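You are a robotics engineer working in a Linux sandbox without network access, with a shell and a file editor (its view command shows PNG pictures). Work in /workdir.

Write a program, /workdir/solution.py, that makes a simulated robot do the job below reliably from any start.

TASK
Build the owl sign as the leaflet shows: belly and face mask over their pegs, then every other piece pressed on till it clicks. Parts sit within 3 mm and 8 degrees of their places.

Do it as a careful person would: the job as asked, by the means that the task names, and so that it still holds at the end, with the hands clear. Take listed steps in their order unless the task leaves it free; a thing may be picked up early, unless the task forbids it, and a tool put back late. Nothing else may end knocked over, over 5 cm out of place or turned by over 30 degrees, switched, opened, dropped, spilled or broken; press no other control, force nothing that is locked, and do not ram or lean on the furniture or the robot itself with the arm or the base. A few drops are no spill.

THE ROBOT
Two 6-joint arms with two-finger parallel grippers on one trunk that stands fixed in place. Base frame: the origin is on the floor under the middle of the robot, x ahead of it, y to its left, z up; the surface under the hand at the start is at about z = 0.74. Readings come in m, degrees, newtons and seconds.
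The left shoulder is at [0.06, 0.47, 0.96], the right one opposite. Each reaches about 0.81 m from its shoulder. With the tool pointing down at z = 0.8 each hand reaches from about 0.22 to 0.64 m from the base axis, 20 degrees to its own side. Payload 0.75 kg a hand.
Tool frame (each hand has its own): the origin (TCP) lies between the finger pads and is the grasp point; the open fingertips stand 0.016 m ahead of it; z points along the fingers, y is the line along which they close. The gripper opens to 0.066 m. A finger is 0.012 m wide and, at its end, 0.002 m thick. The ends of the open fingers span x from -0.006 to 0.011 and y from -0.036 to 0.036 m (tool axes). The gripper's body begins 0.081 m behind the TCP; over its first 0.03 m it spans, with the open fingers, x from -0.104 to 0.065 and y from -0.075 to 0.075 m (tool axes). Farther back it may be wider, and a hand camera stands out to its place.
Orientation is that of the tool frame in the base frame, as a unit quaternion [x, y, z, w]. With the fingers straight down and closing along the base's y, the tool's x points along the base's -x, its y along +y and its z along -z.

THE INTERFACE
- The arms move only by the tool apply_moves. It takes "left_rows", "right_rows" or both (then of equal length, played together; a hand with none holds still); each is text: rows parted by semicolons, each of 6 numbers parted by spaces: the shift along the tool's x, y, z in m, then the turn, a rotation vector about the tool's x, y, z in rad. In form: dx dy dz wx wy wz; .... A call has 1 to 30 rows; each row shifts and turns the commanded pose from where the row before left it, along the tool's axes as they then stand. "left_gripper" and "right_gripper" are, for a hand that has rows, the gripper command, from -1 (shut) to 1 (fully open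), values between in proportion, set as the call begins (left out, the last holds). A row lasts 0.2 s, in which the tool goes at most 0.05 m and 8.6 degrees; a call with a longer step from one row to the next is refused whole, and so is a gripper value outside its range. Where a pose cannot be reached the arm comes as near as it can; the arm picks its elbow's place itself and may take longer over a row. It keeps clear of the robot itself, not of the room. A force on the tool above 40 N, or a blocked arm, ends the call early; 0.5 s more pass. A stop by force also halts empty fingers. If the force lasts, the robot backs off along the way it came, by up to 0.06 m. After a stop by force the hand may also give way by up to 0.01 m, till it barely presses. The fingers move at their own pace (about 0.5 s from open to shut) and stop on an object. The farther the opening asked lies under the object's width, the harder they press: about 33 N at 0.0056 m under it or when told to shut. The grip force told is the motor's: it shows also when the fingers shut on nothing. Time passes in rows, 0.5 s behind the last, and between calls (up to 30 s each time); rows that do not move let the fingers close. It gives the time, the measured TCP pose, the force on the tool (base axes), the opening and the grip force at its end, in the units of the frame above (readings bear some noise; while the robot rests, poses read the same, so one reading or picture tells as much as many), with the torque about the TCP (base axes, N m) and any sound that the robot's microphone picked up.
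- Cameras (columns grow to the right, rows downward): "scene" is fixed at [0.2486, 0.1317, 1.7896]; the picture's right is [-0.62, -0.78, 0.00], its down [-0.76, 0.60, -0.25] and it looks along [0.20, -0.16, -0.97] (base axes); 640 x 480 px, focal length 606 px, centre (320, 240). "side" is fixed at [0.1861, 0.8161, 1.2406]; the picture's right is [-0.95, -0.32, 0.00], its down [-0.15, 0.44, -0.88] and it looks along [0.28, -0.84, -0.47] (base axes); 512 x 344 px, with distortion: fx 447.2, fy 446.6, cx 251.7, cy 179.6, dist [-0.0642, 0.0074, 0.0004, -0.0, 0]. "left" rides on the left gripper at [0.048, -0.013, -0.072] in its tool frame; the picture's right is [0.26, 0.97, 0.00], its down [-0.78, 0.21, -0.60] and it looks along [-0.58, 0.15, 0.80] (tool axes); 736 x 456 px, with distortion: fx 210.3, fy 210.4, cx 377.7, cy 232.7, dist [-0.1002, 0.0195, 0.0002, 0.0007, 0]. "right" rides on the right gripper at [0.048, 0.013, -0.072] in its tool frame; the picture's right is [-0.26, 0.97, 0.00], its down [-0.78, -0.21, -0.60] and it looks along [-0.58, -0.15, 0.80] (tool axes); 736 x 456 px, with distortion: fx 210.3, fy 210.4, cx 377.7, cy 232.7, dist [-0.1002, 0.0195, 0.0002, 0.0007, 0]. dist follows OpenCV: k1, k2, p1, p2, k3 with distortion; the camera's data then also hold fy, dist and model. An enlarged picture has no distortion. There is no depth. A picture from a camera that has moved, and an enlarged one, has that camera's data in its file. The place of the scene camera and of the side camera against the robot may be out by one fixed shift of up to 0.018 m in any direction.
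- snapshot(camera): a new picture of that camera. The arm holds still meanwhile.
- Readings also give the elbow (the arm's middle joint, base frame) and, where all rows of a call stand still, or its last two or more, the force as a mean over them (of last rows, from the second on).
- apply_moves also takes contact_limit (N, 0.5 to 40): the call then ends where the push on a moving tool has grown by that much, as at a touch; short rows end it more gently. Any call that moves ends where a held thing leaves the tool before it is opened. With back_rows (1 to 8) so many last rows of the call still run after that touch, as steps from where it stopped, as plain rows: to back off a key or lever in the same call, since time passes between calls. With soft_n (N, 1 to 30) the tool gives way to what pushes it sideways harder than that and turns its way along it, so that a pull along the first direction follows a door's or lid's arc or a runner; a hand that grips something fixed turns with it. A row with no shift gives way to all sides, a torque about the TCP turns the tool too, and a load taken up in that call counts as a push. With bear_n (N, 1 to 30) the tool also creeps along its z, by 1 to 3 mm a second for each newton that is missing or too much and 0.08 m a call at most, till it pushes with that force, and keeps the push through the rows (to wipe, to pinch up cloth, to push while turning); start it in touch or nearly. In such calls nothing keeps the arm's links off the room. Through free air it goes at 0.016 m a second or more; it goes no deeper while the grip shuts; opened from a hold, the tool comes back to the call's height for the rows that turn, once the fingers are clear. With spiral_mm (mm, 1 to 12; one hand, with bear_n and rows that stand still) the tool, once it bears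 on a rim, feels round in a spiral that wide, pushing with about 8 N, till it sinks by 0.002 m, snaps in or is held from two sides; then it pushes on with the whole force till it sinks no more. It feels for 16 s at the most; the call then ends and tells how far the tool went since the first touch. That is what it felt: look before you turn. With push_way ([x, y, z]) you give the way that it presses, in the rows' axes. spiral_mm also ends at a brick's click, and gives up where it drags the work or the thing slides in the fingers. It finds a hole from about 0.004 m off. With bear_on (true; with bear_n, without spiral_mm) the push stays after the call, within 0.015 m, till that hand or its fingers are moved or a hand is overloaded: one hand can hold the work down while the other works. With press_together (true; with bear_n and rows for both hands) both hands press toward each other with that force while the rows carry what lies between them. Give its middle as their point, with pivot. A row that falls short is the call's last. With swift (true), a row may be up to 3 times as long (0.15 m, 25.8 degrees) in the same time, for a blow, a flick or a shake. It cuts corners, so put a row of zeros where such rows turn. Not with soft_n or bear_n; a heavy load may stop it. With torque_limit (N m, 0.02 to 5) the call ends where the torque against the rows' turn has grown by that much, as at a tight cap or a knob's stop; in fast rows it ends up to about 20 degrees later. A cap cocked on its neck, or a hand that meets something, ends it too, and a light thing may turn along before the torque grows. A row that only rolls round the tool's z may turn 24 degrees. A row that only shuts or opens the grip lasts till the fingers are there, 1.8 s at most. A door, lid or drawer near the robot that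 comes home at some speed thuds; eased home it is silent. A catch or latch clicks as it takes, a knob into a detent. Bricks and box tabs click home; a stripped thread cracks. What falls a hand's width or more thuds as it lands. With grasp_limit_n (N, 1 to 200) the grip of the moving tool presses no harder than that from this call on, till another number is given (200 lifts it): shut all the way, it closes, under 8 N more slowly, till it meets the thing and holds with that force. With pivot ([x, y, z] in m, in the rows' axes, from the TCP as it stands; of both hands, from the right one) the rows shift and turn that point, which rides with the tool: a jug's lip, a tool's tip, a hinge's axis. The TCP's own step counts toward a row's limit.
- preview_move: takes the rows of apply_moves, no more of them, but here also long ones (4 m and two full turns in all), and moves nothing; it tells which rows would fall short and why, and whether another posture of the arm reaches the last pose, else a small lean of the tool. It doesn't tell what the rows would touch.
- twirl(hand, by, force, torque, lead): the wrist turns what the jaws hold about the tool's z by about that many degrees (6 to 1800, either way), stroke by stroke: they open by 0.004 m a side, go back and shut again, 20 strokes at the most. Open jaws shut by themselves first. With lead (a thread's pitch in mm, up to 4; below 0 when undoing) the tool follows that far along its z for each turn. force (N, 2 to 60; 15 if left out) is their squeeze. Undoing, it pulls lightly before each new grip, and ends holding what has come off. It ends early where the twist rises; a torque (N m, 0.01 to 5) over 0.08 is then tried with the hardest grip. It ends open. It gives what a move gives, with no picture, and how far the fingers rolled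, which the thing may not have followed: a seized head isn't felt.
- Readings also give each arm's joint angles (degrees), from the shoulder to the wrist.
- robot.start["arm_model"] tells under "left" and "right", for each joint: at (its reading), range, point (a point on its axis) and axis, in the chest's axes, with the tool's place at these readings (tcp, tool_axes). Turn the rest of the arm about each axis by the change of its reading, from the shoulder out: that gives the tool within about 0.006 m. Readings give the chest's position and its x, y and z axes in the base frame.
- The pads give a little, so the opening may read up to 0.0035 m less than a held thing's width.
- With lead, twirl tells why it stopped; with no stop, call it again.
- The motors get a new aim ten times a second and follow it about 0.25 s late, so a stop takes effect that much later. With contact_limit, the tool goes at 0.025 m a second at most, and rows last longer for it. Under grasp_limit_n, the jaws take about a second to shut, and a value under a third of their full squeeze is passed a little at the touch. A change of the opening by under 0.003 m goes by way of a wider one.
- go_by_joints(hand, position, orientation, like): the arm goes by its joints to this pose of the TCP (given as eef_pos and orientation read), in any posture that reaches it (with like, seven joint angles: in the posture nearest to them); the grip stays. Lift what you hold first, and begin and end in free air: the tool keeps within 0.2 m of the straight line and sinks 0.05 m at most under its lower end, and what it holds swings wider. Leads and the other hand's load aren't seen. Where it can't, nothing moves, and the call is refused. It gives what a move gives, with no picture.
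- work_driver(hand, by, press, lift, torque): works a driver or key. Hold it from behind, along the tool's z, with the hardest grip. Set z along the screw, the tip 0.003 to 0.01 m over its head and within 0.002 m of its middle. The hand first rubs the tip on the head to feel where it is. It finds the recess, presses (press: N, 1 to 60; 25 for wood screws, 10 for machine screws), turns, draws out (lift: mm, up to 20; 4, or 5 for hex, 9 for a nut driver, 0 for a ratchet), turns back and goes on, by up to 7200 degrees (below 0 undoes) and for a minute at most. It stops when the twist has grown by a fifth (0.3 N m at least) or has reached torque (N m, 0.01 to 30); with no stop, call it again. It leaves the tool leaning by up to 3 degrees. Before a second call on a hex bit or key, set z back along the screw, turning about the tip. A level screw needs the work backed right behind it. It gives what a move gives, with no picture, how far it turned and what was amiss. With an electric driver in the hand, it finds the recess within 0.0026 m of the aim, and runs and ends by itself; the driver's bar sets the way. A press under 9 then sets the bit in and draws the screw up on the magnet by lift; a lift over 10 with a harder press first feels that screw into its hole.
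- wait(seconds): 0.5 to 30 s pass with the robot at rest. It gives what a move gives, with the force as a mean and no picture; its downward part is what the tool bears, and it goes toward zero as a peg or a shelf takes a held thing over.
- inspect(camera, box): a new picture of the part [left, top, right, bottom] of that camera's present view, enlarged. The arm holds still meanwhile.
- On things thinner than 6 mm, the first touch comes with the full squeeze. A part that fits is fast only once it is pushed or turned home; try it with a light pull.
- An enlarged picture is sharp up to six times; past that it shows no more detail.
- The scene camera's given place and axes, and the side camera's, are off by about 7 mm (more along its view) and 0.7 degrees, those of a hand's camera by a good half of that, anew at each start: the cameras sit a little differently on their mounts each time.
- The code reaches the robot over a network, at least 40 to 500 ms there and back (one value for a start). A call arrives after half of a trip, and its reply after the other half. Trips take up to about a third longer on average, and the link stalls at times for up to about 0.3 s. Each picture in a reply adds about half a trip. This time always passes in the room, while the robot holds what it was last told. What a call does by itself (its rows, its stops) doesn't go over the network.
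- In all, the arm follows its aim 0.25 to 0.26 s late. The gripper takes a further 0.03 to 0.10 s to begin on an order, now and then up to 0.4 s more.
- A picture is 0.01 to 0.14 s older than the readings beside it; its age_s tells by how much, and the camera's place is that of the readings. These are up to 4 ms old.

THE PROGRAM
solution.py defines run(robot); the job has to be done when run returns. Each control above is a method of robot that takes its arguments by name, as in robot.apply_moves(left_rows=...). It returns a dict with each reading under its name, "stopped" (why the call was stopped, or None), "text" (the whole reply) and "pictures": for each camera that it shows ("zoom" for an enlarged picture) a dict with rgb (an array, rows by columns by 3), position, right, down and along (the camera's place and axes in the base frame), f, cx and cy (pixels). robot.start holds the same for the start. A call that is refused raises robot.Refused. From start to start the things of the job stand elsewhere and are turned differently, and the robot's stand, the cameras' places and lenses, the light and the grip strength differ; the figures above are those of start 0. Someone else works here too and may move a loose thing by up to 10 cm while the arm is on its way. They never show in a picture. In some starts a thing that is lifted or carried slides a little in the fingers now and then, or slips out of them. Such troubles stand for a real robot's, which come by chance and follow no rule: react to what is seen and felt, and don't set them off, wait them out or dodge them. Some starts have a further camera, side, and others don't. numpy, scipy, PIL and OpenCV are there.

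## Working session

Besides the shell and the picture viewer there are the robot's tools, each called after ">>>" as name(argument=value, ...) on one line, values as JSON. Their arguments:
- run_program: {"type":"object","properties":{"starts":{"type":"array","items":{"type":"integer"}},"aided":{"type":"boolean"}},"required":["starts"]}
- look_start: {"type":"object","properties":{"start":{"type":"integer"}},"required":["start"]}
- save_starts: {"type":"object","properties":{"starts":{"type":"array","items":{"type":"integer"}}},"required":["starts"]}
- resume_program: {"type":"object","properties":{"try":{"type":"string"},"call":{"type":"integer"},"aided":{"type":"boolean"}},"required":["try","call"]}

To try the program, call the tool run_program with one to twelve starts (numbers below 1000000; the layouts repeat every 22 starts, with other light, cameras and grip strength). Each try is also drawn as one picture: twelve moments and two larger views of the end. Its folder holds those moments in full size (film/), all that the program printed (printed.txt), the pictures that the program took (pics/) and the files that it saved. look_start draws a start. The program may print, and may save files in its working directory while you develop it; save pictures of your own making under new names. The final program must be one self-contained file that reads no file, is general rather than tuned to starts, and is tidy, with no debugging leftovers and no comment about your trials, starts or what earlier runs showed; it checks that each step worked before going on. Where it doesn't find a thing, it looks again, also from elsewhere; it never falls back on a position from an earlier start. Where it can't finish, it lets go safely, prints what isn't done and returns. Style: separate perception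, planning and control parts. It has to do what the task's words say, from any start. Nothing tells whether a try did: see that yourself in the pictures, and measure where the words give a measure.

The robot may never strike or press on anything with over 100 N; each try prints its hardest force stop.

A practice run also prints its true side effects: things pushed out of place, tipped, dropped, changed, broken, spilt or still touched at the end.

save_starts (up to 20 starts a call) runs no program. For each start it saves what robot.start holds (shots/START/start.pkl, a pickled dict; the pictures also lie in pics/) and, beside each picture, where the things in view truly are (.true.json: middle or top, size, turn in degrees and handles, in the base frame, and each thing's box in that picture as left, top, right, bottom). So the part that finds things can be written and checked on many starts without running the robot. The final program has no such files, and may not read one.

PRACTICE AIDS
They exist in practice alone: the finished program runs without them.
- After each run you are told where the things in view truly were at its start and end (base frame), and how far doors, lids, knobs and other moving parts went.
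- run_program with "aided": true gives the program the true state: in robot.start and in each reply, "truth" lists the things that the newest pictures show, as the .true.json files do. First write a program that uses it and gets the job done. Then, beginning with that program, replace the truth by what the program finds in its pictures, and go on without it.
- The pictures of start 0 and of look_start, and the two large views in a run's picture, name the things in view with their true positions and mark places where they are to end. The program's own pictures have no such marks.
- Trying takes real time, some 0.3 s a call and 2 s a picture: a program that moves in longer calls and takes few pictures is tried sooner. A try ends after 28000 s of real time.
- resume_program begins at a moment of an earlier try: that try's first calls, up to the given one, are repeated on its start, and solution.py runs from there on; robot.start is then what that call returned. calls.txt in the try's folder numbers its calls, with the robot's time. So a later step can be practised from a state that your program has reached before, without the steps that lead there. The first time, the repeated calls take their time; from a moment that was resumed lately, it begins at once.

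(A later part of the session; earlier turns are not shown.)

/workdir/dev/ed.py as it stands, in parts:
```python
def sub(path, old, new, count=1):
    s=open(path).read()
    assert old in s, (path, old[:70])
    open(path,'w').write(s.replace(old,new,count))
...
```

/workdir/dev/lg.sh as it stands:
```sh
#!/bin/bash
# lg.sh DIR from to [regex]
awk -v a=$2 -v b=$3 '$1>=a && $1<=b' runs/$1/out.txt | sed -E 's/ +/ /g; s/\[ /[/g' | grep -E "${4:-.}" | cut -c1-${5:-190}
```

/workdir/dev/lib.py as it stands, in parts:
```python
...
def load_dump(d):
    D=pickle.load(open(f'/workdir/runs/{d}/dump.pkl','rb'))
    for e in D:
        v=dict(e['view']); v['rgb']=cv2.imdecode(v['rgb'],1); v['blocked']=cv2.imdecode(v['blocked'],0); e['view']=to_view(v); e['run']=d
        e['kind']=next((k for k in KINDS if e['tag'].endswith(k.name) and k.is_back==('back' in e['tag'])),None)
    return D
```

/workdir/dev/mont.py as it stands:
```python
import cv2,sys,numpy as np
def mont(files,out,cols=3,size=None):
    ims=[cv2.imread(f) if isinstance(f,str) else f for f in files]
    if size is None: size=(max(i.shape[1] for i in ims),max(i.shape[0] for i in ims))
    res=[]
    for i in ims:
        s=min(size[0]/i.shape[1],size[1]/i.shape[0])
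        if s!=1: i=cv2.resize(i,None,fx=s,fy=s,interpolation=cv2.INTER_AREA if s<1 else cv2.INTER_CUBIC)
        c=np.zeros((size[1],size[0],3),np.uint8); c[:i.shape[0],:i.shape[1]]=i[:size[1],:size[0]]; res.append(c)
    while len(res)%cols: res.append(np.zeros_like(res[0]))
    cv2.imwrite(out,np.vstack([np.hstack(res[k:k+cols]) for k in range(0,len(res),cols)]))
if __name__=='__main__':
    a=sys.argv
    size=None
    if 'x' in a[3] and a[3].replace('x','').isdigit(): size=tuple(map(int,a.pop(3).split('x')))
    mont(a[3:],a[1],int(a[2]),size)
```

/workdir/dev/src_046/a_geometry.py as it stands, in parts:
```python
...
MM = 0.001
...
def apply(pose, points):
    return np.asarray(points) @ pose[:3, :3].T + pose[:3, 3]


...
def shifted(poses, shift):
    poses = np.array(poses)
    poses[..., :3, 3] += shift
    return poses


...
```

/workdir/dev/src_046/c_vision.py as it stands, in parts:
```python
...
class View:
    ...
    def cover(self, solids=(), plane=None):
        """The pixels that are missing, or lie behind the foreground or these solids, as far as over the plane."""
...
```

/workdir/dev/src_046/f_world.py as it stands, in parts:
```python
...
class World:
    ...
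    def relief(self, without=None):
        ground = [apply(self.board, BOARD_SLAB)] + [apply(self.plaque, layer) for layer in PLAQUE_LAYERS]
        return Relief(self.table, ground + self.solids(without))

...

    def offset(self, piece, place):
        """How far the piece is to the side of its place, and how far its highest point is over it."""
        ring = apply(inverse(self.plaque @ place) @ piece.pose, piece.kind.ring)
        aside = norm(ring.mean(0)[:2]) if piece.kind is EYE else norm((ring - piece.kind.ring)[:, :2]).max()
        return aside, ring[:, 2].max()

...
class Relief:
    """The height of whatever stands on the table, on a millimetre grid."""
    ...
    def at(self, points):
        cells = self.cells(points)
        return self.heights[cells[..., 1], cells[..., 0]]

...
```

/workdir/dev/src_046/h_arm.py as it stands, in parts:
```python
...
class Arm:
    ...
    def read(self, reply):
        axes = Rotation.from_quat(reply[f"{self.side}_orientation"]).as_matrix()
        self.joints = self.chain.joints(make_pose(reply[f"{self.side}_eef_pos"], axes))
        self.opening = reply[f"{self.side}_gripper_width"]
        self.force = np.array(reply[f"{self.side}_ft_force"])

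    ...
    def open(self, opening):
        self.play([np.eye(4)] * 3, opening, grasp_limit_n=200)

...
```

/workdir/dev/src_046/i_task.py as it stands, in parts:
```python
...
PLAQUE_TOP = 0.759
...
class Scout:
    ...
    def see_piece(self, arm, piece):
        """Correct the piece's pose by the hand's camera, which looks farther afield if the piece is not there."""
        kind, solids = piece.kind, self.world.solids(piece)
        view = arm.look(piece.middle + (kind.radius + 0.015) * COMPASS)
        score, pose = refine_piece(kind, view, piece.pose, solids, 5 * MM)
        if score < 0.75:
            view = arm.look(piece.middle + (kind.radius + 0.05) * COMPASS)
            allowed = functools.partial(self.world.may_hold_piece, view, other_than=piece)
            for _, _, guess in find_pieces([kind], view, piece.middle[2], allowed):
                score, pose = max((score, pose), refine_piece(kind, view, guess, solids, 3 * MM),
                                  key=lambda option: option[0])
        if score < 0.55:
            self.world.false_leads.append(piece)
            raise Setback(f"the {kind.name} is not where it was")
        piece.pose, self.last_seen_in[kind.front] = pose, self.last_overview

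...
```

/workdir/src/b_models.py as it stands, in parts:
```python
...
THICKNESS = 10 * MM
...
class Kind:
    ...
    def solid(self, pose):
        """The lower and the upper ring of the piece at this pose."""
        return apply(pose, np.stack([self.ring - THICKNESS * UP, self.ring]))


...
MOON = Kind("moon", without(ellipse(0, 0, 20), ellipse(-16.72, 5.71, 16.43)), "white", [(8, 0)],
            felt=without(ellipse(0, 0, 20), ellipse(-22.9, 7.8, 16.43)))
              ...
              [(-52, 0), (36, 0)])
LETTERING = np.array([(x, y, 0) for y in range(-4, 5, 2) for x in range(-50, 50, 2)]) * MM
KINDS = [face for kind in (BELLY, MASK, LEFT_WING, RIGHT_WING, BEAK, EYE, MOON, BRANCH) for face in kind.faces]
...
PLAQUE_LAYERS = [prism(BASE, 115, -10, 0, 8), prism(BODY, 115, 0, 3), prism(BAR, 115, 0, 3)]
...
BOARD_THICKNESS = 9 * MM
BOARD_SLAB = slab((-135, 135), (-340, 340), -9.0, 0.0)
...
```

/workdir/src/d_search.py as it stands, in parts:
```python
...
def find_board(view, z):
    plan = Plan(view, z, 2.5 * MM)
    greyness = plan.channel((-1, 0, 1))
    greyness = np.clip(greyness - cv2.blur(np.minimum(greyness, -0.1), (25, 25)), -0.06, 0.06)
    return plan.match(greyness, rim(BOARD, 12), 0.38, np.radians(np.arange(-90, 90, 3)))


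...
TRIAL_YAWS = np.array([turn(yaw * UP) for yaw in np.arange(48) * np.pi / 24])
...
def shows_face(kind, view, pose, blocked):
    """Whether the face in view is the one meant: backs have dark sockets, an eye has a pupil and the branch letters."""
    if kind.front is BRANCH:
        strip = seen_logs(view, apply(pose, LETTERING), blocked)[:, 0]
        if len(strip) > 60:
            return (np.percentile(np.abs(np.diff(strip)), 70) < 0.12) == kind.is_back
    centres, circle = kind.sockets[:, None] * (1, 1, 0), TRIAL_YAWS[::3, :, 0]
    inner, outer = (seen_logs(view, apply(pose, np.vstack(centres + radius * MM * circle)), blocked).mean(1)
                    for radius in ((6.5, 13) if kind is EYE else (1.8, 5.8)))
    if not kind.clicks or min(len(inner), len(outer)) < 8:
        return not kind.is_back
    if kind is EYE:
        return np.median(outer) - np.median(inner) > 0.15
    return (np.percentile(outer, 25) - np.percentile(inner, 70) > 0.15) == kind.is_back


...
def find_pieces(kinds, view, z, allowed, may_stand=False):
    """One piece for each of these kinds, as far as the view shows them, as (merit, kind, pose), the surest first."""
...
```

```bash
cd /workdir && awk '/=== STEP beak/{f=1} f' runs/046_start1114/out.txt | grep -E "===|odd|patches|find|piece|load|pick|rest|nudge" | cut -c1-170 | head -30; sed -n '/^class Planner/,$p' src/g_planner.py
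```

```text
 368  797.8 === STEP beak
 379  808.7 odd
 379  808.7 pick beak cost 4.4 right q [  16.   33.  105.    1.   45. -146.] tip [-1.9  3.7 -8. ] lean 3 w 21.2 0.4s
 382  825.4 piece beak see_piece<size_up<prepare merit 0.96 moved [ 0.6 -0.9 -0.4 -2.4 -2.7  0.6] at [ 459.3 -365.6  750.3] tilt 0.4 0.1s
 382  825.4 pick beak cost 4.4 right q [  16.   34.  103.    1.   48. -146.] tip [-2.1  3.3 -7.6] lean 5 w 21.2 0.4s
 392  843.4 load beak sup 0.94 n 40 e 0.24 moved [-0.5  1.5  1.3 -7.2 -4.1  0. ] tilt 7.9 tip [-2.   4.  -9.4] 0.0s
 401  864.3 pick beak cost 0.4 left q [ -61.   56.   60.  -13.   48. -152.] tip [-1.2  5.2 -6.3] lean -19 w 21.2 0.0s
 406  882.8 piece beak see_piece<size_up<prepare merit 0.95 moved [ 1.7 -0.1 -2.6 -2.6  4.4 -0.8] at [332.2 -95.2 749.6] tilt 4.5 0.1s
 406  882.8 pick beak cost 0.5 left q [ -59.   57.   59.  -21.   49. -145.] tip [-1.2  5.2 -6. ] lean -22 w 21.2 0.1s
 414  897.3 load beak sup 0.94 n 43 e 0.29 moved [ 0.4 -0.6 -0.2  0.2 -1.6 -0.8] tilt 3.3 tip [-1.1  4.8 -4.9] 0.0s
 416  908.1 === DROP [369.4  70.6 802.3]
 419  913.9 === SETBACK beak dropped on purpose
 422  919.6 === STEP beak
 432  926.1 odd beak [330.  34. 745.] t180;
 432  926.1 patches [ 454. -353.] [335.  27.]
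 435  952.1 find search<locate<mount
 439  970.9 find search<locate<mount
 441  980.4 find search<locate<mount
 443  990.2 find search<locate<mount
 447 1010.1 find search<locate<mount beak-back 0.76 [329.4  26.4 743.3] t4 n[0. 0. 1.]
 447 1010.1 find search<locate<mount beak-back 0.96 [335.9  26.8 750.1] t0 n[0. 0. 1.]
 447 1010.1 find search<locate<mount beak-back 0.92 [336.2  26.9 750.5] t0 n[-0.  0.  1.]
 447 1010.1 pick beak cost 15.2 left q [-44.  43.  93. -55.  45. -74.] tip [-2.5 -0.1 -3.1] lean -35 w 29.1 0.7s
 450 1025.0 piece beak see_piece<size_up<prepare merit 0.89 moved [ -1.3  -0.6 -10.1   0.2  -0.2   0. ] at [336.5  25.4 739.9] tilt 0.0 0.1s
 450 1025.0 pick beak cost inf 0.0s
 450 1025.0 nudge beak inf
 450 1025.0 === SETBACK beak no grasp of the beak is within reach
 453 1033.7 === STEP beak
 463 1039.8 odd beak [330.  34. 745.] t180;
 463 1039.8 patches [334.9  27.6]
class Planner:
    """Chooses how to bring one piece to its place, given the table as it is."""

    def __init__(self, world, arms, piece, place):
        self.world, self.arms, self.piece, self.kind = world, arms, piece, piece.kind
        yaws = np.arange(24) * np.pi / 12 if self.kind is EYE else [0.0]
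        self.places = np.array([place @ flat_pose(0, 0, 0, yaw) for yaw in yaws])
        self.relief = world.relief(without=piece)
        self.near, self.far = self.relief.widened(2 * MM), self.relief.widened(8 * MM)
        self.grasps = GRASPS[self.kind]

    def hand_cost(self, arm, poses):
        """The cost of the arm's posture and of the room left under the hand."""
        cost = arm.strain(poses)
        usable = np.isfinite(cost)
        hand = apply_each(poses[usable], HAND_POINTS)
        room = np.minimum(self.far.clearance(hand), self.world.leaflet_gap(hand) - 5 * MM)
        cost[usable] = (np.maximum(cost[usable], arm.strain(shifted(poses[usable], LOOK_HEIGHT * UP)))
                        + np.where(room > 2 * MM, (np.maximum(0.02 - room, 0) / 0.01) ** 2, np.inf))
        return cost

    @staticmethod
    def sight_cost(arm, poses, normal):
        slant = angle_between(poses[..., :3, :3] @ (arm.mount[:3, 3] - TIP), normal)
        return (np.maximum(slant - 0.6, 0) / 0.5) ** 2 + 30 * np.maximum(slant - 1.2, 0)

    def placing_cost(self, arm, grasps, widths):
        """The cost of putting the piece on, for each of its equal places and each grasp."""
        poses = shifted((self.world.plaque @ self.places)[:, None] @ grasps, release_height(self.kind) * UP)
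        cost = self.hand_cost(arm, poses) + 1.5 * max(1, 0.03 / self.kind.radius) * self.sight_cost(arm, poses, UP)
        cost += np.inf if self.kind.is_back else 0
        usable = np.isfinite(cost)
        fingers = apply_each(poses[usable], finger_points(np.broadcast_to(widths, cost.shape)[usable] + 3 * MM))
        dip, close = (np.maximum(-relief.clearance(fingers), 0) / MM for relief in (self.relief, self.near))
        cost[usable] += np.where(dip < 3, dip + 0.15 * close, np.inf)
        return cost

    def height_error(self, lying):
        """How much higher the arm sees things near the piece than they are known to be."""
        return np.clip(self.relief.gap_under(self.kind, lying), -2 * MM, 5 * MM)

    def picking(self, arm, lying):
        """For each grasp, the tool's best pose at the piece when it lies like this, and its cost.

        To keep the fingers off what is beside the piece, one may be higher than the other, or nearer to it. Where
        that leaves them little hold, they may graze it.
        """
        grasps, normal = self.grasps, lying[:3, 2]
        fingers, least = finger_points(opening_for(grasps.widths)), 1.5 * MM + self.height_error(lying)
        best_cost, best_poses = np.full(len(grasps.costs), np.inf), lying @ grasps.poses
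        for step in (0, -4 * MM, 4 * MM):
            poses = lying @ grasps.poses
            rolls = np.cross(poses[:, :3, 1], normal) * np.arcsin(step / grasps.widths)[:, None]
            poses = shifted(turned_about(poses, rolls, apply_each(poses, TIP[None])[:, 0]), abs(step) / 2 * normal)
            closing, back = poses[:, :3, 1], way_out(poses)
            for aside in (0, -2.5 * MM, 2.5 * MM):
                moved = shifted(poses, aside * closing)
                rise = np.maximum(least - self.near.clearance(apply_each(moved, fingers)), 0) / back[:, 2]
                lost = (rise + abs(step) + np.maximum(aside * closing[:, 2], 0)) / MM
                moved = shifted(moved, np.maximum(rise - np.clip(lost - 2, 0, 2) * MM, 0)[:, None] * back)
                cost = np.where(lost < 5.5, lost ** 2 / 6, np.inf) + grasps.costs + abs(aside) / (2 * MM)
                hopeful = cost < best_cost
                cost[hopeful] += (self.hand_cost(arm, moved[hopeful])
                                  + 0.3 * self.sight_cost(arm, moved[hopeful], normal))
                better = cost < best_cost
                best_cost[better], best_poses[better] = cost[better], moved[better]
        for failed in self.world.failed_grasps[self.kind]:
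            best_cost += 3 * np.exp(-(angle_between(grasps.poses[:, :3, 1], failed[:3, 1]) / 0.2) ** 2
                                    - (angle_between(grasps.poses[:, :3, 2], failed[:3, 2]) / 0.3) ** 2)
        return best_poses, best_cost

    def crowded(self):
        """The relief with the piece itself in it."""
        return self.world.relief().widened(3 * MM)

    def onward_costs(self):
        return {arm: self.placing_cost(arm, self.grasps.poses, self.grasps.widths).min(0) for arm in self.arms}

    def rests(self):
        """Free, flat places for the piece to lie, and the cost of going on from each."""
        grid = np.stack(np.meshgrid(np.arange(0.27, 0.64, 0.03), np.arange(-0.42, 0.43, 0.04)), -1).reshape(-1, 2)
        spots = with_z(grid, self.relief.at(grid) + THICKNESS)
        spots = spots[spots[:, 2] < self.world.board[2, 3] + THICKNESS + MM]
        turns = np.array([flat_pose(0, 0, 0, yaw) @ make_pose(-self.kind.middle) for yaw in np.arange(12) * np.pi / 6])
        poses = np.concatenate([shifted(turns, spot) for spot in spots])
        ring = self.kind.ring[::3]
        around = np.vstack([ring + margin * unit(with_z(slope(self.kind.shape, ring[:, :2] / MM), 0.0))
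                            for margin in (-8 * MM, 0, 8 * MM, 16 * MM, 24 * MM)])
        heights = self.relief.at(apply_each(poses, around)) - poses[:, None, 2, 3] + THICKNESS
        poses = poses[(heights.max(1) < MM) & (heights[:, :3 * len(ring)].min(1) > -MM)]
        cost = np.full(len(poses), 0.0 if self.kind.is_back else 5 * REGRASP_COST)
        for arm, onward in self.onward_costs.items():
            total = onward + self.grasps.costs
            for index in np.argsort(total)[:8]:
                cost = np.minimum(cost, total[index] + self.hand_cost(arm, poses @ self.grasps.poses[index]))
        return poses, cost + 2 * (norm(poses[:, :2, 3] - self.piece.pose[:2, 3])
                                  + norm(poses[:, :2, 3] - self.world.plaque[:2, 3]))

    def settings(self, grasp):
        """Ways to set down the piece when it is held like this: a cost, and the tool's pose against the lying piece.

        Held at too steep a lean for lying flat, it is set down on its far end. If it is upside down, it is stood on
        that end, and tipped on as far as can be, so that it falls on its back.
        """
        lean, closing = np.arcsin(-grasp[2, 0]), grasp[:3, 1]
        if not self.kind.is_back:
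            yield 0, turned_about(grasp, (lean - np.clip(lean, LEANS[1], LEANS[-2])) * closing, apply(grasp, TIP))
            return
        for cost, angle in enumerate(np.radians(np.arange(110, 84, -5))):
            tipped = turned_about(np.eye(4), np.copysign(angle, lean) * closing, self.kind.middle)
            yield cost, shifted(tipped @ grasp, -(THICKNESS + self.kind.solid(tipped)[..., 2].min()) * UP)

    def best_rest(self, arm, grasp):
        """The cost from the best place to lay the piece down when it is held like this, and the tool's pose there."""
        (poses, onward), options = self.rests, [(np.inf, None)]
        for extra, setting in self.settings(grasp) if len(poses) else ():
            cost = extra + onward + self.hand_cost(arm, poses @ setting)
            options.append((cost.min(), poses[np.argmin(cost)] @ setting))
        return min(options, key=lambda option: option[0])

    def pick(self, favourite=None):
        """The best grasp, for bringing the piece straight to its place or by way of a rest."""
        options, best = [], Pick()
        for arm in self.arms:
            poses, cost = self.picking(arm, self.piece.pose)
            if favourite is not None:
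                turning = angle_between(poses[:, :3, 0], favourite.pose[:3, 0])
                cost += np.minimum(2 * turning, 1.5) if arm is favourite.arm else 3
            options.append((arm, poses, cost))
            total = cost + self.onward_costs[arm]
            index = np.argmin(total)
            if total[index] < best.cost:
                best = Pick(total[index], arm, poses[index], self.grasps.widths[index])
        for arm, poses, cost in options:
            for index in np.argsort(cost)[:10]:
                if cost[index] + REGRASP_COST < best.cost:
                    total = cost[index] + REGRASP_COST + self.best_rest(arm, self.grasps.poses[index])[0]
                    if total < best.cost:
                        best = Pick(total, arm, poses[index], self.grasps.widths[index])
        return best

    def pushes(self, track, outward, depths):
        """For each point of a track that begins on the piece's rim, the best push with the shut fingers up to there.

        The fingers start just clear of the piece, and reach down its wall by one of these depths.
        """
        tools = tools_at(track[0], LEANS)
        tools, depths = np.tile(tools, (len(depths), 1, 1)), np.repeat(depths, len(tools))
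        fingers = apply_each(tools, FINGER_POINTS) - track[0]
        drops = fingers[..., 2].min(1) + depths
        gaps = np.max(np.where(fingers[..., 2] < drops[:, None] + 3 * MM, -fingers @ outward, 0), 1)
        paths = np.array([shifted(tools, point - track[0] + np.outer(gaps, outward) - np.outer(drops, UP))
                          for point in (track[0] + 5 * MM * outward, *track[1:])])
        fingers = apply_each(paths, FINGER_POINTS)
        is_clear = ((self.near.clearance(fingers) > self.height_error(self.piece.pose) + MM)
                    & (self.world.leaflet_gap(fingers) > 5 * MM) & (self.crowded.clearance(fingers[0]) > 0))
        cost = np.where(is_clear, (gaps / 0.012) ** 2 + (depths.max() - depths) / MM, np.inf)
        cost = np.maximum.accumulate([cost + self.hand_cost(arm, paths) for arm in self.arms], 1)
        for count in range(2, len(track)):
            arm, index = np.unravel_index(np.argmin(cost[:, count]), cost[:, count].shape)
            if np.isfinite(cost[arm, count, index]):
                yield Push(0.3 * cost[arm, count, index], self.arms[arm], paths[:count + 1, index])

    def slides(self):
        """For points round the piece's rim: the point, the way out from it, how sharply the rim bends there, and the
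        poses through which a push there takes the piece."""
        kind, start = self.kind, levelled(self.piece.pose)
        spread = np.mean(norm(kind.model.inner_points[0] - kind.middle))
        normals = unit(with_z(slope(kind.shape, kind.ring[:, :2] / MM), 0.0))
        bends = np.max([angle_between(normals, np.roll(normals, step, 0)) for step in range(-3, 4)], 0)
        for index in range(0, len(normals), 1 + len(normals) // 30):
            point, inward, lever = kind.ring[index], -normals[index], kind.ring[index] - kind.middle
            spin = np.cross(lever, inward) / spread ** 2
            step = nudged(make_pose(kind.middle), np.r_[inward, spin] * 0.01 / norm(inward + np.cross(spin, lever)))
            steps = [np.linalg.matrix_power(step @ make_pose(-kind.middle), count) for count in range(7)]
            yield point, -start[:3, :3] @ inward, bends[index], start @ np.array(steps)

    def lying_cost(self, pose):
        """The cost of grasping the piece once it has dropped from this level pose onto what is under it.

        Where there is no grasp, it is the lower the nearer the piece is, and the better it is turned for one.
        """
        ground = self.relief.at(apply(pose, self.kind.ring)).max()
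        pose = shifted(pose, (ground + THICKNESS - pose[2, 3]) * UP)
        tips_over = self.relief.at(apply(pose, (self.kind.ring + self.kind.middle) / 2)).min() < ground - MM
        reach = min((pose[:3, 3] - arm.chain.shoulder for arm in self.arms), key=norm)
        crossness = np.min(np.abs((pose @ self.grasps.poses)[:, :3, 1] @ unit(reach)) + 0.1 * self.grasps.costs)
        return 8 * tips_over + min(100 * norm(reach) + 30 * crossness,
                                   *(self.picking(arm, pose)[1].min() for arm in self.arms))

    def nudge(self):
        """The best push for leaving the piece where it is easier to grasp."""
        best = Push()
        for point, outward, bend, lyings in self.slides():
            track, rings = apply_each(lyings, point[None])[:, 0], apply_each(lyings, self.kind.ring)
            ground = self.relief.at(rings).max(1)
            gaps = self.world.leaflet_gap(rings)
            is_free = np.cumprod((ground < ground[0] + MM) & (gaps > min(8 * MM, gaps[0] - MM))) > 0
            track += apply(self.piece.pose, point) - track[0]
            for push in self.pushes(track[:max(is_free.sum(), 1)], outward, (7 * MM, 4 * MM)):
                push.cost += 0.2 * len(push.poses) + (bend / 0.45) ** 4 + self.lying_cost(lyings[len(push.poses) - 1])
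                push.cost += 100 * sum(norm((push.poses[0] - tried)[:3, 3]) < 0.012 for tried in self.world.pushes)
                best = min(best, push, key=lambda option: option.cost)
        return best

    def topple(self):
        """The push that lays a piece that stands on its side on its back."""
        ring, outward = apply(self.piece.pose, self.kind.ring), unit(self.piece.pose[:3, 2] * (1, 1, 0))
        top = max(ring[np.abs((ring - self.piece.middle) @ np.cross(outward, UP)) < 8 * MM], key=lambda point: point[2])
        height = top[2] - ring[:, 2].min()
        track = top - np.outer(np.linspace(0, 1.4 * height, 6), outward)
        return [Push(), *self.pushes(track, outward, [0.35 * height])][-1]


def tools_at(point, leans):
    """Poses with the fingertips at the point, for all headings and these leans."""
    headings, leans = np.meshgrid(np.arange(24) * np.pi / 12, leans)
    return tool_at(point, tool_axes(headings.ravel(), leans.ravel()))


def calibration_poses(world, arm, count):
    """Poses that view the plaque with the wrist in very different postures."""
    poses = tools_at(world.plaque[:3, 3], np.radians(np.arange(-30, 31, 10)))
    poses = shifted(poses, -0.095 * poses[:, :3, 2])
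    poses = np.concatenate([shifted(poses, step * unit(arm.chain.shoulder - poses[0, :3, 3]) * (1, 1, 0))
                            for step in (0, 0.04, 0.08)])
    eyes = (poses @ arm.mount)[:, :3, 3] - world.plaque[:3, 3]
    cost = arm.strain(poses) + 3 * angle_between(eyes, UP) ** 2 + 20 * np.maximum(0.12 - eyes[:, 2], 0)
    cost += np.repeat([0, 0.4, 1.0], len(poses) // 3)
    cost[world.leaflet_gap(apply_each(poses, HAND_POINTS)) < 0.04] = np.inf
    wrists = arm.calibration.joints(poses)[:, 3:] * (1.5, 2.5, 1)
    chosen = [np.argmin(cost)]
    while len(chosen) < count:
        novelty = norm(wrists[:, None] - wrists[chosen]).min(1)
        chosen.append(np.argmin(cost - 3 * novelty))
    return poses[sorted(chosen, key=lambda index: abs(wrists[index, 2] - wrists[chosen[0], 2]))]


def within_reach(arms, point):
    """The point, or if it is far out, one on the way to it from the nearer shoulder."""
    way = min(((point - arm.chain.shoulder) * (1, 1, 0) for arm in arms), key=norm)
    return point - unit(way) * max(norm(way) - 0.69, 0)


def upright_pose(world, arms, point, camera_side=None):
    """The arm and pose that have the fingertips at this point, as upright as can be."""
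    relief = world.relief().widened(8 * MM)
    poses = tools_at(point, LEANS)
    hand, fingers = apply_each(poses, HAND_POINTS), apply_each(poses, finger_points(FULL_OPENING))
    room = np.min([relief.clearance(hand), world.leaflet_gap(hand) - 0.01, world.leaflet_gap(fingers)], 0)
    cost = np.where(room > 5 * MM, (angle_between(poses[:, :3, 2], -UP) / 0.35) ** 2, 1000)
    if camera_side is not None:
        cost += (angle_between(poses[:, :3, 0], camera_side) / 0.3) ** 2
    costs = [cost + np.maximum(arm.strain(poses), arm.strain(shifted(poses, LOOK_HEIGHT * UP))) + arm.is_parked
             for arm in arms]
    if np.min(costs) >= 1000:
        raise Setback("no arm reaches there")
    arm, index = np.unravel_index(np.argmin(costs), np.shape(costs))
    return arms[arm], poses[index]


def travel_path(world, arm, goal):
    """Poses from the tool's to the goal that pass over everything, keeping a held piece as level as can be."""
    start, end, load = arm.joints, arm.calibration.joints(goal), arm.load
    count = 3 + int(np.abs(end - start).max() / np.radians(5))
    shares = np.linspace(0, 1, count)[:, None]
    sweep = arm.calibration.tool(start + shares * (end - start))
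    points = np.vstack([finger_points(arm.opening), HAND_POINTS])
    righting = np.zeros((count, 3))
    if load is not None:
        points = np.vstack([points, apply(load.pose, load.kind.ring[::3] - THICKNESS * UP)])
        normals = (sweep @ load.pose)[:, :3, 2]
        righting = np.cross(normals, unit(normals[0] + shares * (normals[-1] - normals[0])))
    relief = world.relief().widened(0.018)
    inward, arch = unit((arm.chain.shoulder - sweep[:, :3, 3]) * (1, 1, 0)), np.sqrt(4 * shares * (1 - shares))
    options = []
    for levelling, pull, rise in itertools.product((1, 0.5, 0) if load else (0,), (0, 0.03, 0.07, 0.12), (0, 0.06)):
        poses = shifted(turned_about(sweep, levelling * righting, sweep[:, :3, 3]), arch * (pull * inward + rise * UP))
        lift = maximum_filter1d(np.maximum(TRAVEL_ROOM - relief.clearance(apply_each(poses, points)), 0), 3)
        poses = shifted(poses, lift[:, None] * UP)
        gap = world.leaflet_gap(apply_each(poses, points))
        jump = np.abs(np.diff(arm.calibration.joints(poses), axis=0)).max()
        cost = (np.minimum(arm.strain(poses), 30).mean() + 10 * (pull + rise) + 300 * np.maximum(0.03 - gap, 0).mean()
                + 10 * (1 - levelling) * norm(righting).max() + 100 * (jump > 0.6))
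        options.append((cost, poses))
    return [*min(options, key=lambda option: option[0])[1], goal]
```

```bash
cd /workdir && dev/lg.sh 046_start1106 107 124 . 170; grep -E "piece beak|pick beak|nudge" runs/046_start1114/out.txt | tail -16 | cut -c1-170; python3 - <<'E'
import sys,cv2,glob; sys.path.insert(0,'dev')
from mont import mont
fs=['runs/046_start1106/o0876_piece.jpg','runs/046_start1114/o0450_piece.jpg','runs/046_start1114/o0447_find.jpg','runs/046_start1106/o0110_load.jpg']
mont([cv2.imread(f) for f in fs],'view/a.jpg',2,(560,350))
E
awk '/=== STEP beak/{f=1} /=== DONE beak/{f=0} f' runs/046_start1110/out.txt | grep -E "===|odd|patches|find.* beak|piece|nudge" | cut -c1-150 | head -50
```

```text
 107 205.8 load belly sup 0.94 n 179 e 0.08 moved [-1.1 0.4 0.3 0.1 0.1 0.1] tilt 0.9 tip [-0.5 1.2 -6.5] 0.0s
 109 214.1 mv r travel<hover<put_on p [443.2 -44.3 820.1] err [1.9 2.2 6.4 1.3 -0.3 0.1] F [0.9 1.1 -0.3] w 50.9
 110 214.1 load belly sup 1.00 n 189 e 0.08 moved [0. -0. 0.1 0. -0. 0. ] tilt 1.4 tip [-0.6 1.2 -6.6] 0.0s
 111 214.1 plaque see_plaque<hover<put_on sup 0.99 n 354 e 0.16 moved [-0. 0.3 0. -0. 0. -0. ] 0.1s
 112 217.0 mv r approach<hover<put_on p [439.5 -47.5 793.9] err [-1.7 -1.3 -2.7 -0.8 0.4 -0.2] F [-1.1 -2.4 0.7] w 50.9
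 113 218.2 cr r approach<hover err [-0.5 0.5 3.7 -0.2 0.2 -0.1] F [-0.7 0. 1.2] w 50.9
 114 219.3 cr r lower<put_on err [-0.5 0.5 6.2 -0.2 0. -0.1] F [0. -0.6 1.5] w 50.9
 115 220.4 cr r lower<put_on err [0.6 0. 4. -0.1 0. -0.1] F [0.5 -0.1 1.4] w 50.9
 116 221.6 cr r lower<put_on err [1.5 0.8 3.6 0.1 -0.1 -0.1] F [-0.8 -0.3 5.5] w 50.9
 117 222.8 cr r lower<put_on err [1.6 1. 3.5 0.2 -0.2 0. ] F [-1.2 -0.4 12.2] w 50.9
 117 222.8 lower put_on left 3.5
 118 223.9 relax r moved [-0. 0. 0.2 -0. 0.1 0.1] F [-2.9 -1.5 -0.5]
 119 225.9 mv r rise<put_on<mount p [441.8 -46.6 804.3] err [-1. -1.4 -4.1 -0.3 -0.1 -0.2] F [0.7 0.6 -1.8] w 50.9
 119 225.9 === SETBACK belly the belly cannot be put on as it is held
 120 227.1 relax r moved [0.2 0.4 0.4 0.1 0. 0.5] F [0.1 -0.5 -1.2]
 121 229.1 mv r rise<recover<persist p [442. -46.6 823.4] err [-0. -0.5 -1.2 -0.2 0.1 -0.1] F [0.3 0.1 -2.7] w 50.9
 122 236.5 TEXT ['stopped in row 30 (right hand): the held thing left the tool; the commanded pose is now the measured one'] stopped in row 30 (right hand): the held thin
 122 236.5 mv r travel<lay_down<recover p [303.4 24.9 784.1] err [3.1 2.9 4.7 0.5 -0.6 0.2] F [1.2 3.2 -0.1] w 0.1
 123 238.1 open r moved [-0.7 -1. 0.4 -0.2 0.2 0. ] F [-0.7 -2.3 -0.1] w 6.0
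 124 240.5 mv r rise<recover<persist p [302. 23.2 812.7] err [-0.6 -0.7 -1.8 -0.2 0.3 -0. ] F [-0.1 -0.3 -2.1] w 6.0
 124 240.5 === STEP belly
 485 1124.0 pick beak cost 15.3 left q [-45.  41. 100. -65.  36. -60.] tip [-2.5 -0.1 -3.1] lean -36 w 29.1 0.8s
 488 1141.1 piece beak see_piece<size_up<prepare merit 0.89 moved [ -0.5  -1.7 -10.1   0.9  -0.5  -0.3] at [337.2  24.8 740. ] tilt 0.0 0.1s
 488 1141.1 pick beak cost inf 0.0s
 488 1141.1 nudge beak inf
 504 1182.1 pick beak cost 15.4 left q [-45.  40. 100. -66.  36. -60.] tip [-2.5 -0.1 -3.1] lean -36 w 29.1 0.7s
 507 1199.1 piece beak see_piece<size_up<prepare merit 0.89 moved [ -0.5  -1.5 -10.2   1.   -0.2  -0.3] at [337.3  25.  740. ] tilt 0.0 0.1s
 507 1199.1 pick beak cost inf 0.0s
 507 1199.1 nudge beak inf
 523 1240.9 pick beak cost 15.3 left q [-45.  41. 100. -65.  36. -60.] tip [-2.5 -0.1 -3.1] lean -36 w 29.1 0.6s
 526 1257.8 piece beak see_piece<size_up<prepare merit 0.89 moved [ -0.5  -1.8 -10.1   1.   -0.5  -0.2] at [337.4  25.  740.1] tilt 0.0 0.1s
 526 1257.8 pick beak cost inf 0.0s
 526 1257.8 nudge beak inf
 542 1300.5 pick beak cost 15.5 left q [-45.  40. 100. -66.  36. -59.] tip [-2.5 -0.1 -3.1] lean -36 w 29.1 0.7s
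 545 1317.4 piece beak see_piece<size_up<prepare merit 0.89 moved [ -0.8  -1.9 -10.3   1.2  -0.2  -0.4] at [337.3  24.8 739.9] tilt 0.0 0.1s
 545 1317.4 pick beak cost inf 0.0s
 545 1317.4 nudge beak inf
 340  658.2 === STEP beak
 348  667.5 odd
 351  681.4 piece beak see_piece<size_up<prepare merit 0.98 moved [-2.1  0.2 -1.4 -5.3 -1.7 -0.1] at [ 294.9 -259.   749.6] tilt 0.5 0.1s
 354  692.3 piece beak see_piece<size_up<prepare merit 0.96 moved [-0.4 -0.   0.   0.3 -0.8 -0.1] at [ 294.6 -259.1  749.7] tilt 0.5 0.1s
 364  713.7 === DROP [356.7  20.  807.9]
 367  718.8 === SETBACK beak dropped on purpose
 370  724.0 === STEP beak
 377  731.1 odd
 380  746.9 piece beak see_piece<size_up<prepare merit 0.93 moved [  1.4   1.   -3.  -14.6   8.2   1.3] at [361.7  21.5 780.3] tilt 4.9 0.1s
 390  764.4 === DROP [363.4  44.  815.7]
 393  769.5 === SETBACK beak dropped on purpose
 396  774.5 === STEP beak
 403  781.0 odd
 403  781.0 patches [360.  47.]
 429  968.4 find search<locate<mount beak 0.45 [369.5  71.  751.6] t86 n[-1.   0.2  0.1]
 429  968.4 find search<locate<mount beak 0.47 [363.7  61.2 763.3] t84 n[-1.   0.2  0.1]
 454 1077.8 odd
 454 1077.8 patches [360.  47.]
 480 1261.2 find search<locate<prepare beak 0.63 [371.8  67.9 755.2] t29 n[0.5 0.1 0.9]
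 480 1261.2 find search<locate<prepare beak 0.68 [367.4  60.4 764. ] t29 n[0.4 0.2 0.9]
 480 1261.2 find search<locate<prepare beak 0.45 [356.8  49.3 776.6] t82 n[-1.   0.2  0.1]
 490 1354.4 piece beak see_piece<size_up<prepare merit -0.00 moved [ -0.8  -0.1  -0.9  80.7  30.7 156.6] at [353.4  41.2 785.5] tilt 29.2 0.3s
 491 1354.4 find see_piece<size_up<prepare
 491 1354.4 === SETBACK beak the beak is not where it was
 494 1361.2 === STEP beak
 502 1370.8 odd
 502 1370.8 patches [360.  47.] [355.9  42.3]
 540 1617.1 find search<locate<mount beak 0.56 [377.3  71.7 750.9] t85 n[-0.2 -1.   0.1]
 564 1723.5 odd
 564 1723.5 patches [360.  47.] [355.9  42.3]
 602 1957.1 find search<locate<prepare beak 0.51 [370.2  71.1 750.4] t93 n[-1.   0.1 -0. ]
 602 1957.1 find search<locate<prepare beak 0.48 [364.6  61.6 761.3] t92 n[-1.   0.1 -0. ]
 625 2058.1 odd
 625 2058.1 patches [360.  47.] [355.9  42.3]
 663 2292.8 find search<locate<prepare beak 0.51 [376.8  70.9 750.7] t83 n[-0.2 -1.   0.1]
 688 2404.2 odd
 688 2404.2 patches [360.  47.] [355.9  42.3]
 726 2644.5 find search<locate<prepare beak 0.64 [371.9  67.8 754.7] t29 n[0.5 0.1 0.9]
 726 2644.5 find search<locate<prepare beak 0.65 [367.8  60.6 763.1] t29 n[0.4 0.2 0.9]
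 726 2644.5 find search<locate<prepare beak 0.67 [361.7  50.3 776.5] t28 n[0.4 0.1 0.9]
 736 2731.0 piece beak see_piece<size_up<prepare merit 0.00 moved [   3.3    2.1   -2.   -80.8  -23.2 -159.2] at [358.6  44.  784.3] tilt 27.8 0.2s
 737 2731.0 find see_piece<size_up<prepare
 737 2731.0 === SETBACK beak the beak is not where it was
 740 2737.8 === STEP beak
 748 2749.1 odd
 748 2749.1 patches [360.  47.] [356.9  42.9]
 792 3035.8 === SETBACK beak the beak is nowhere to be seen
 795 3056.0 === STEP beak
 802 3059.2 odd
 802 3059.2 patches [360.  47.] [356.9  42.9]
```

View /workdir/view/a.jpg

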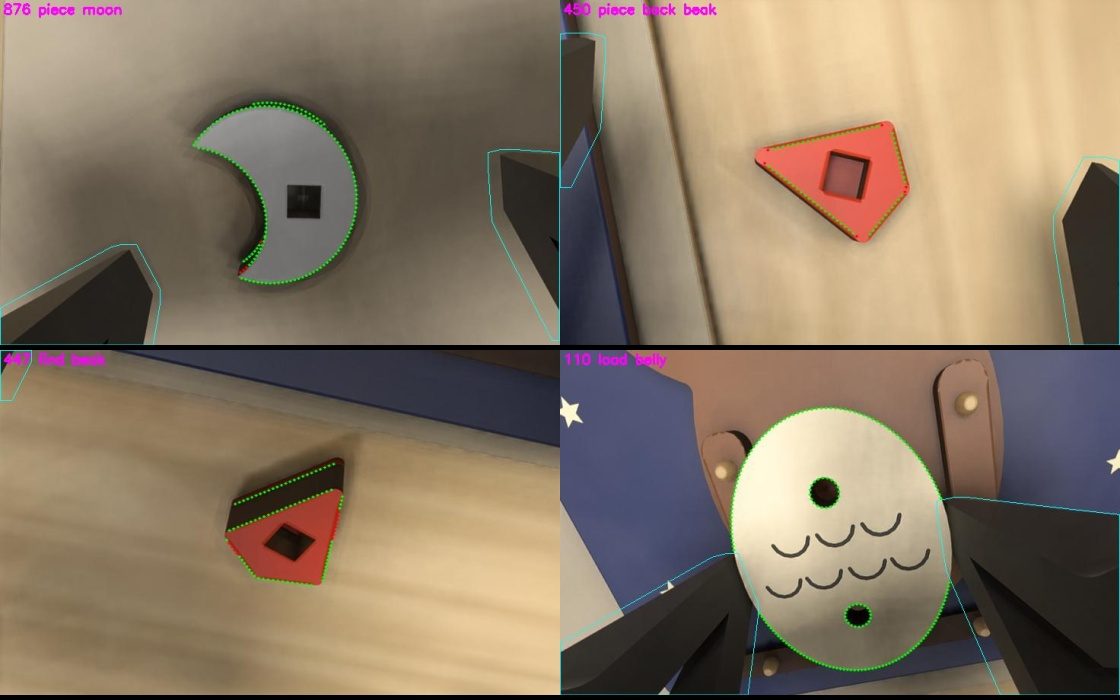

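```bash
cd /workdir && python3 - <<'E'
exec(open('dev/ed.py').read())
p='src/d_search.py'
sub(p,'''    centres, circle = kind.sockets[:, None] * (1, 1, 0), TRIAL_YAWS[::3, :, 0]
''','''    centres, circle = (MIRRORED_MOON_SOCKET if kind is MOON else kind.sockets)[:, None] * (1, 1, 0), TRIAL_YAWS[::3, :, 0]
''')
sub(p,'''    centres, circle = (MIRRORED_MOON_SOCKET if kind is MOON else kind.sockets)[:, None] * (1, 1, 0), TRIAL_YAWS[::3, :, 0]
''','''    sockets = MOON_SOCKET_FROM_BEHIND if kind is MOON else kind.sockets
    centres, circle = sockets[:, None] * (1, 1, 0), TRIAL_YAWS[::3, :, 0]
''')
sub('src/b_models.py','''LETTERING = ''','''MOON_SOCKET_FROM_BEHIND = np.array([(6.33, -4.89, 0)]) * MM
LETTERING = ''')
sub('src/f_world.py','''    def offset(self, piece, place):''','''    def unsunk(self, piece, pose, eye):
        """The pose at which a piece was seen, brought nearer to the eye if it is well under the ground there."""
        lower = piece.kind.solid(pose)[0]
        depth = self.relief(without=piece).at(lower).min() - lower[:, 2].min()
        sight = apply(pose, piece.kind.middle) - eye
        return shifted(pose, depth * sight / sight[2]) if depth > 6 * MM else pose

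    def offset(self, piece, place):''')
sub('src/i_task.py','''piece.pose, self.last_seen_in[kind.front] = pose, self.last_overview''','''piece.pose, self.last_seen_in[kind.front] = self.world.unsunk(piece, pose, view.eye), self.last_overview''')
E
cat > dev/t40.py <<'E'
# moon faces and sunken fits in the close views of runs
exec(open('/workdir/dev/lib.py').read())
for run in sys.argv[1:]:
    D=load_dump(run); out=[]; S=[e for e in D if e['tag']=='scene']
    board=find_board(S[0]['view'],PLAQUE_TOP-THICKNESS); deep=[]
    for e in D:
        if e['tag']=='piece moon': out.append(f"p{e['n']}:{int(shows_face(MOON,e['view'],e['pose'],e['view'].cover()))}")
        if e['tag'].startswith('piece'):
            s=[x for x in S if x['n']<=e['n']][-1]
            rel=Relief(board[2,3]-BOARD_THICKNESS,[apply(board,BOARD_SLAB)]+[apply(s['pose'],l) for l in PLAQUE_LAYERS]+list(e['solids']))
            lo=e['kind'].solid(e['pose'])[0]; d=rel.at(lo).min()-lo[:,2].min()
            if d>.004: deep.append(f"{e['n']}{e['tag'][5:]}:{d*1e3:.0f}")
    for e in (S[2],S[len(S)//2]):
        r=find_pieces([MOON],e['view'],.756,lambda p:np.ones(p.shape[:-1],bool))
        out.append(f"s{e['n']}:"+(f"{r[0][0]:.2f}" if r else '-'))
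    print(run,*out,'| deep',*deep,flush=True)
E
python3 dev/t40.py 046_start1106 046_start1114 $(ls runs | grep -E "^042") $(ls runs | grep -E "^039" | head -6); cat src/h_arm.py | sed -n 1,75p
```

```text
046_start1106 p793:1 p814:1 p844:1 p876:0 p962:0 p963:0 p1051:0 p1136:0 p1229:0 p1230:0 s68:0.93 s551:0.93 | deep 496 back beak:9
046_start1114 s67:0.89 s302:0.90 | deep 288 right wing:7 450 back beak:10 469 back beak:10 488 back beak:10 507 back beak:10 526 back beak:10 545 back beak:10
042_start1103 s56:0.96 s316:0.96 | deep 454 eye:6
042_start1106 p391:1 p408:1 p409:1 p412:1 p435:1 s68:0.93 s274:0.93 | deep 391 moon:6
042_start1108 p323:1 p346:1 s47:0.97 s162:0.97 | deep
042_start1110 p334:1 p360:1 s56:0.95 s189:0.95 | deep
042_start1111 p423:1 p445:1 p470:1 s57:0.98 s280:0.98 | deep
042_start1113 p311:1 p333:1 p334:1 s49:0.95 s146:0.95 | deep
042_start1114 p442:1 p468:1 p559:1 s67:0.89 s188:0.90 | deep
042_start1115 p505:1 p528:1 s68:0.97 s287:0.97 | deep
042_start1116 p356:1 p377:1 s55:0.97 s163:0.97 | deep
042_start1117 p353:1 s48:0.97 s180:0.97 | deep
042_start1120 p352:1 s58:0.96 s192:0.96 | deep 95 face mask:8
042_start1121 p343:1 p364:1 s47:0.94 s194:0.94 | deep
039_start1100 p348:1 s75:0.97 s193:0.97 | deep
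039_start1101 p396:1 s57:0.97 s220:0.96 | deep
039_start1102 p360:1 p380:1 s55:0.98 s187:0.98 | deep
039_start1103 s56:0.96 s194:0.96 | deep
039_start1104 p381:1 p400:1 p491:1 s48:0.96 s243:0.97 | deep
039_start1105 p576:1 s56:0.98 s258:0.98 | deep


# ----------------------------------------------------------------------------
# Control: one arm
# ----------------------------------------------------------------------------

class Arm:
    """Moves the tool to poses of the room, making up for false readings and for the joints' sag and friction."""

    # A joint rests at its aim plus SAG, less PLAY if it has been rising and plus PLAY if it has been falling.
    SAG = np.radians([0, 0.5, -0.2, 0, 0.3, 0])
    PLAY = np.radians([0.13, 0.7, 0.2, 0.12, 0.15, 0.12])
    REVERSAL = np.radians([0.1, 0.4, 0.4, 0.3, 0.3, 0.3])
    WEIGHTS = np.array([1, 1, 0.6, 0.06, 0.06, 0.06])

    def __init__(self, link, side):
        self.link, self.side = link, side
        self.chain = Chain(link.start["arm_model"][side], link.start["chest position"])
        self.camera = Camera(link, side)
        self.read(link.start)
        self.calibration = Calibration(self.chain,
                                       inverse(self.chain.forward(self.joints)) @ self.camera.lens.given_pose)
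        self.aim, self.way, self.is_parked = self.joints, np.zeros(6), False
        self.load = None

    def read(self, reply):
        axes = Rotation.from_quat(reply[f"{self.side}_orientation"]).as_matrix()
        self.joints = self.chain.joints(make_pose(reply[f"{self.side}_eef_pos"], axes))
        self.opening = reply[f"{self.side}_gripper_width"]
        self.force = np.array(reply[f"{self.side}_ft_force"])

    @property
    def pose(self):
        return self.calibration.tool(self.joints)

    @property
    def mount(self):
        return self.calibration.mount

    def held(self):
        """The load as it now is in the room."""
        return Piece(self.load.kind, self.pose @ self.load.pose)

    def strain(self, poses):
        return self.chain.strain(self.calibration.joints(poses))

    def look(self, points):
        """An enlarged picture of these points, with the fingers as its foreground."""
        pixels = self.camera.pixels(apply(inverse(self.pose @ self.mount), points))
        view = self.camera.enlarge(pixels.min(0), pixels.max(0))
        self.joints = self.chain.joints(view.given_pose @ inverse(self.calibration.given_mount))
        view.pose = self.pose @ self.mount
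        view.foreground = [apply(self.pose, rings) for rings in finger_solids(self.opening)]
        return view

    def play(self, steps, opening=None, **options):
        """Send rows, each a change of pose in the tool's axes."""
        rows = ";".join(" ".join(f"{value:.6f}" for value in (*step[:3, 3], *turn_vector(step[:3, :3])))
                        for step in steps)
        if opening is not None:
            options[f"{self.side}_gripper"] = float(np.clip(2 * opening / FULL_OPENING - 1, -1, 1))
        reply = self.link.call("apply_moves", **{f"{self.side}_rows": rows}, **options)
        self.read(reply)
        if reply["stopped"] or "out of reach" in reply["text"]:
            self.aim = self.joints
            raise Setback(f"the {self.side} arm did not get through: {reply['stopped'] or 'out of reach'}")

    def aim_for(self, joints):
        return joints - self.SAG + self.PLAY * self.way

    def drive(self, aims, opening=None, touching=False):
        """Command these joint angles, one a row. Only while touching does the aim run ahead of the arm."""
        commands = subdivided(self.chain.forward(np.array([self.aim, *aims])), 0.045, 0.14)
        steps = inverse(commands[:-1]) @ commands[1:]
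        self.is_parked = False
```

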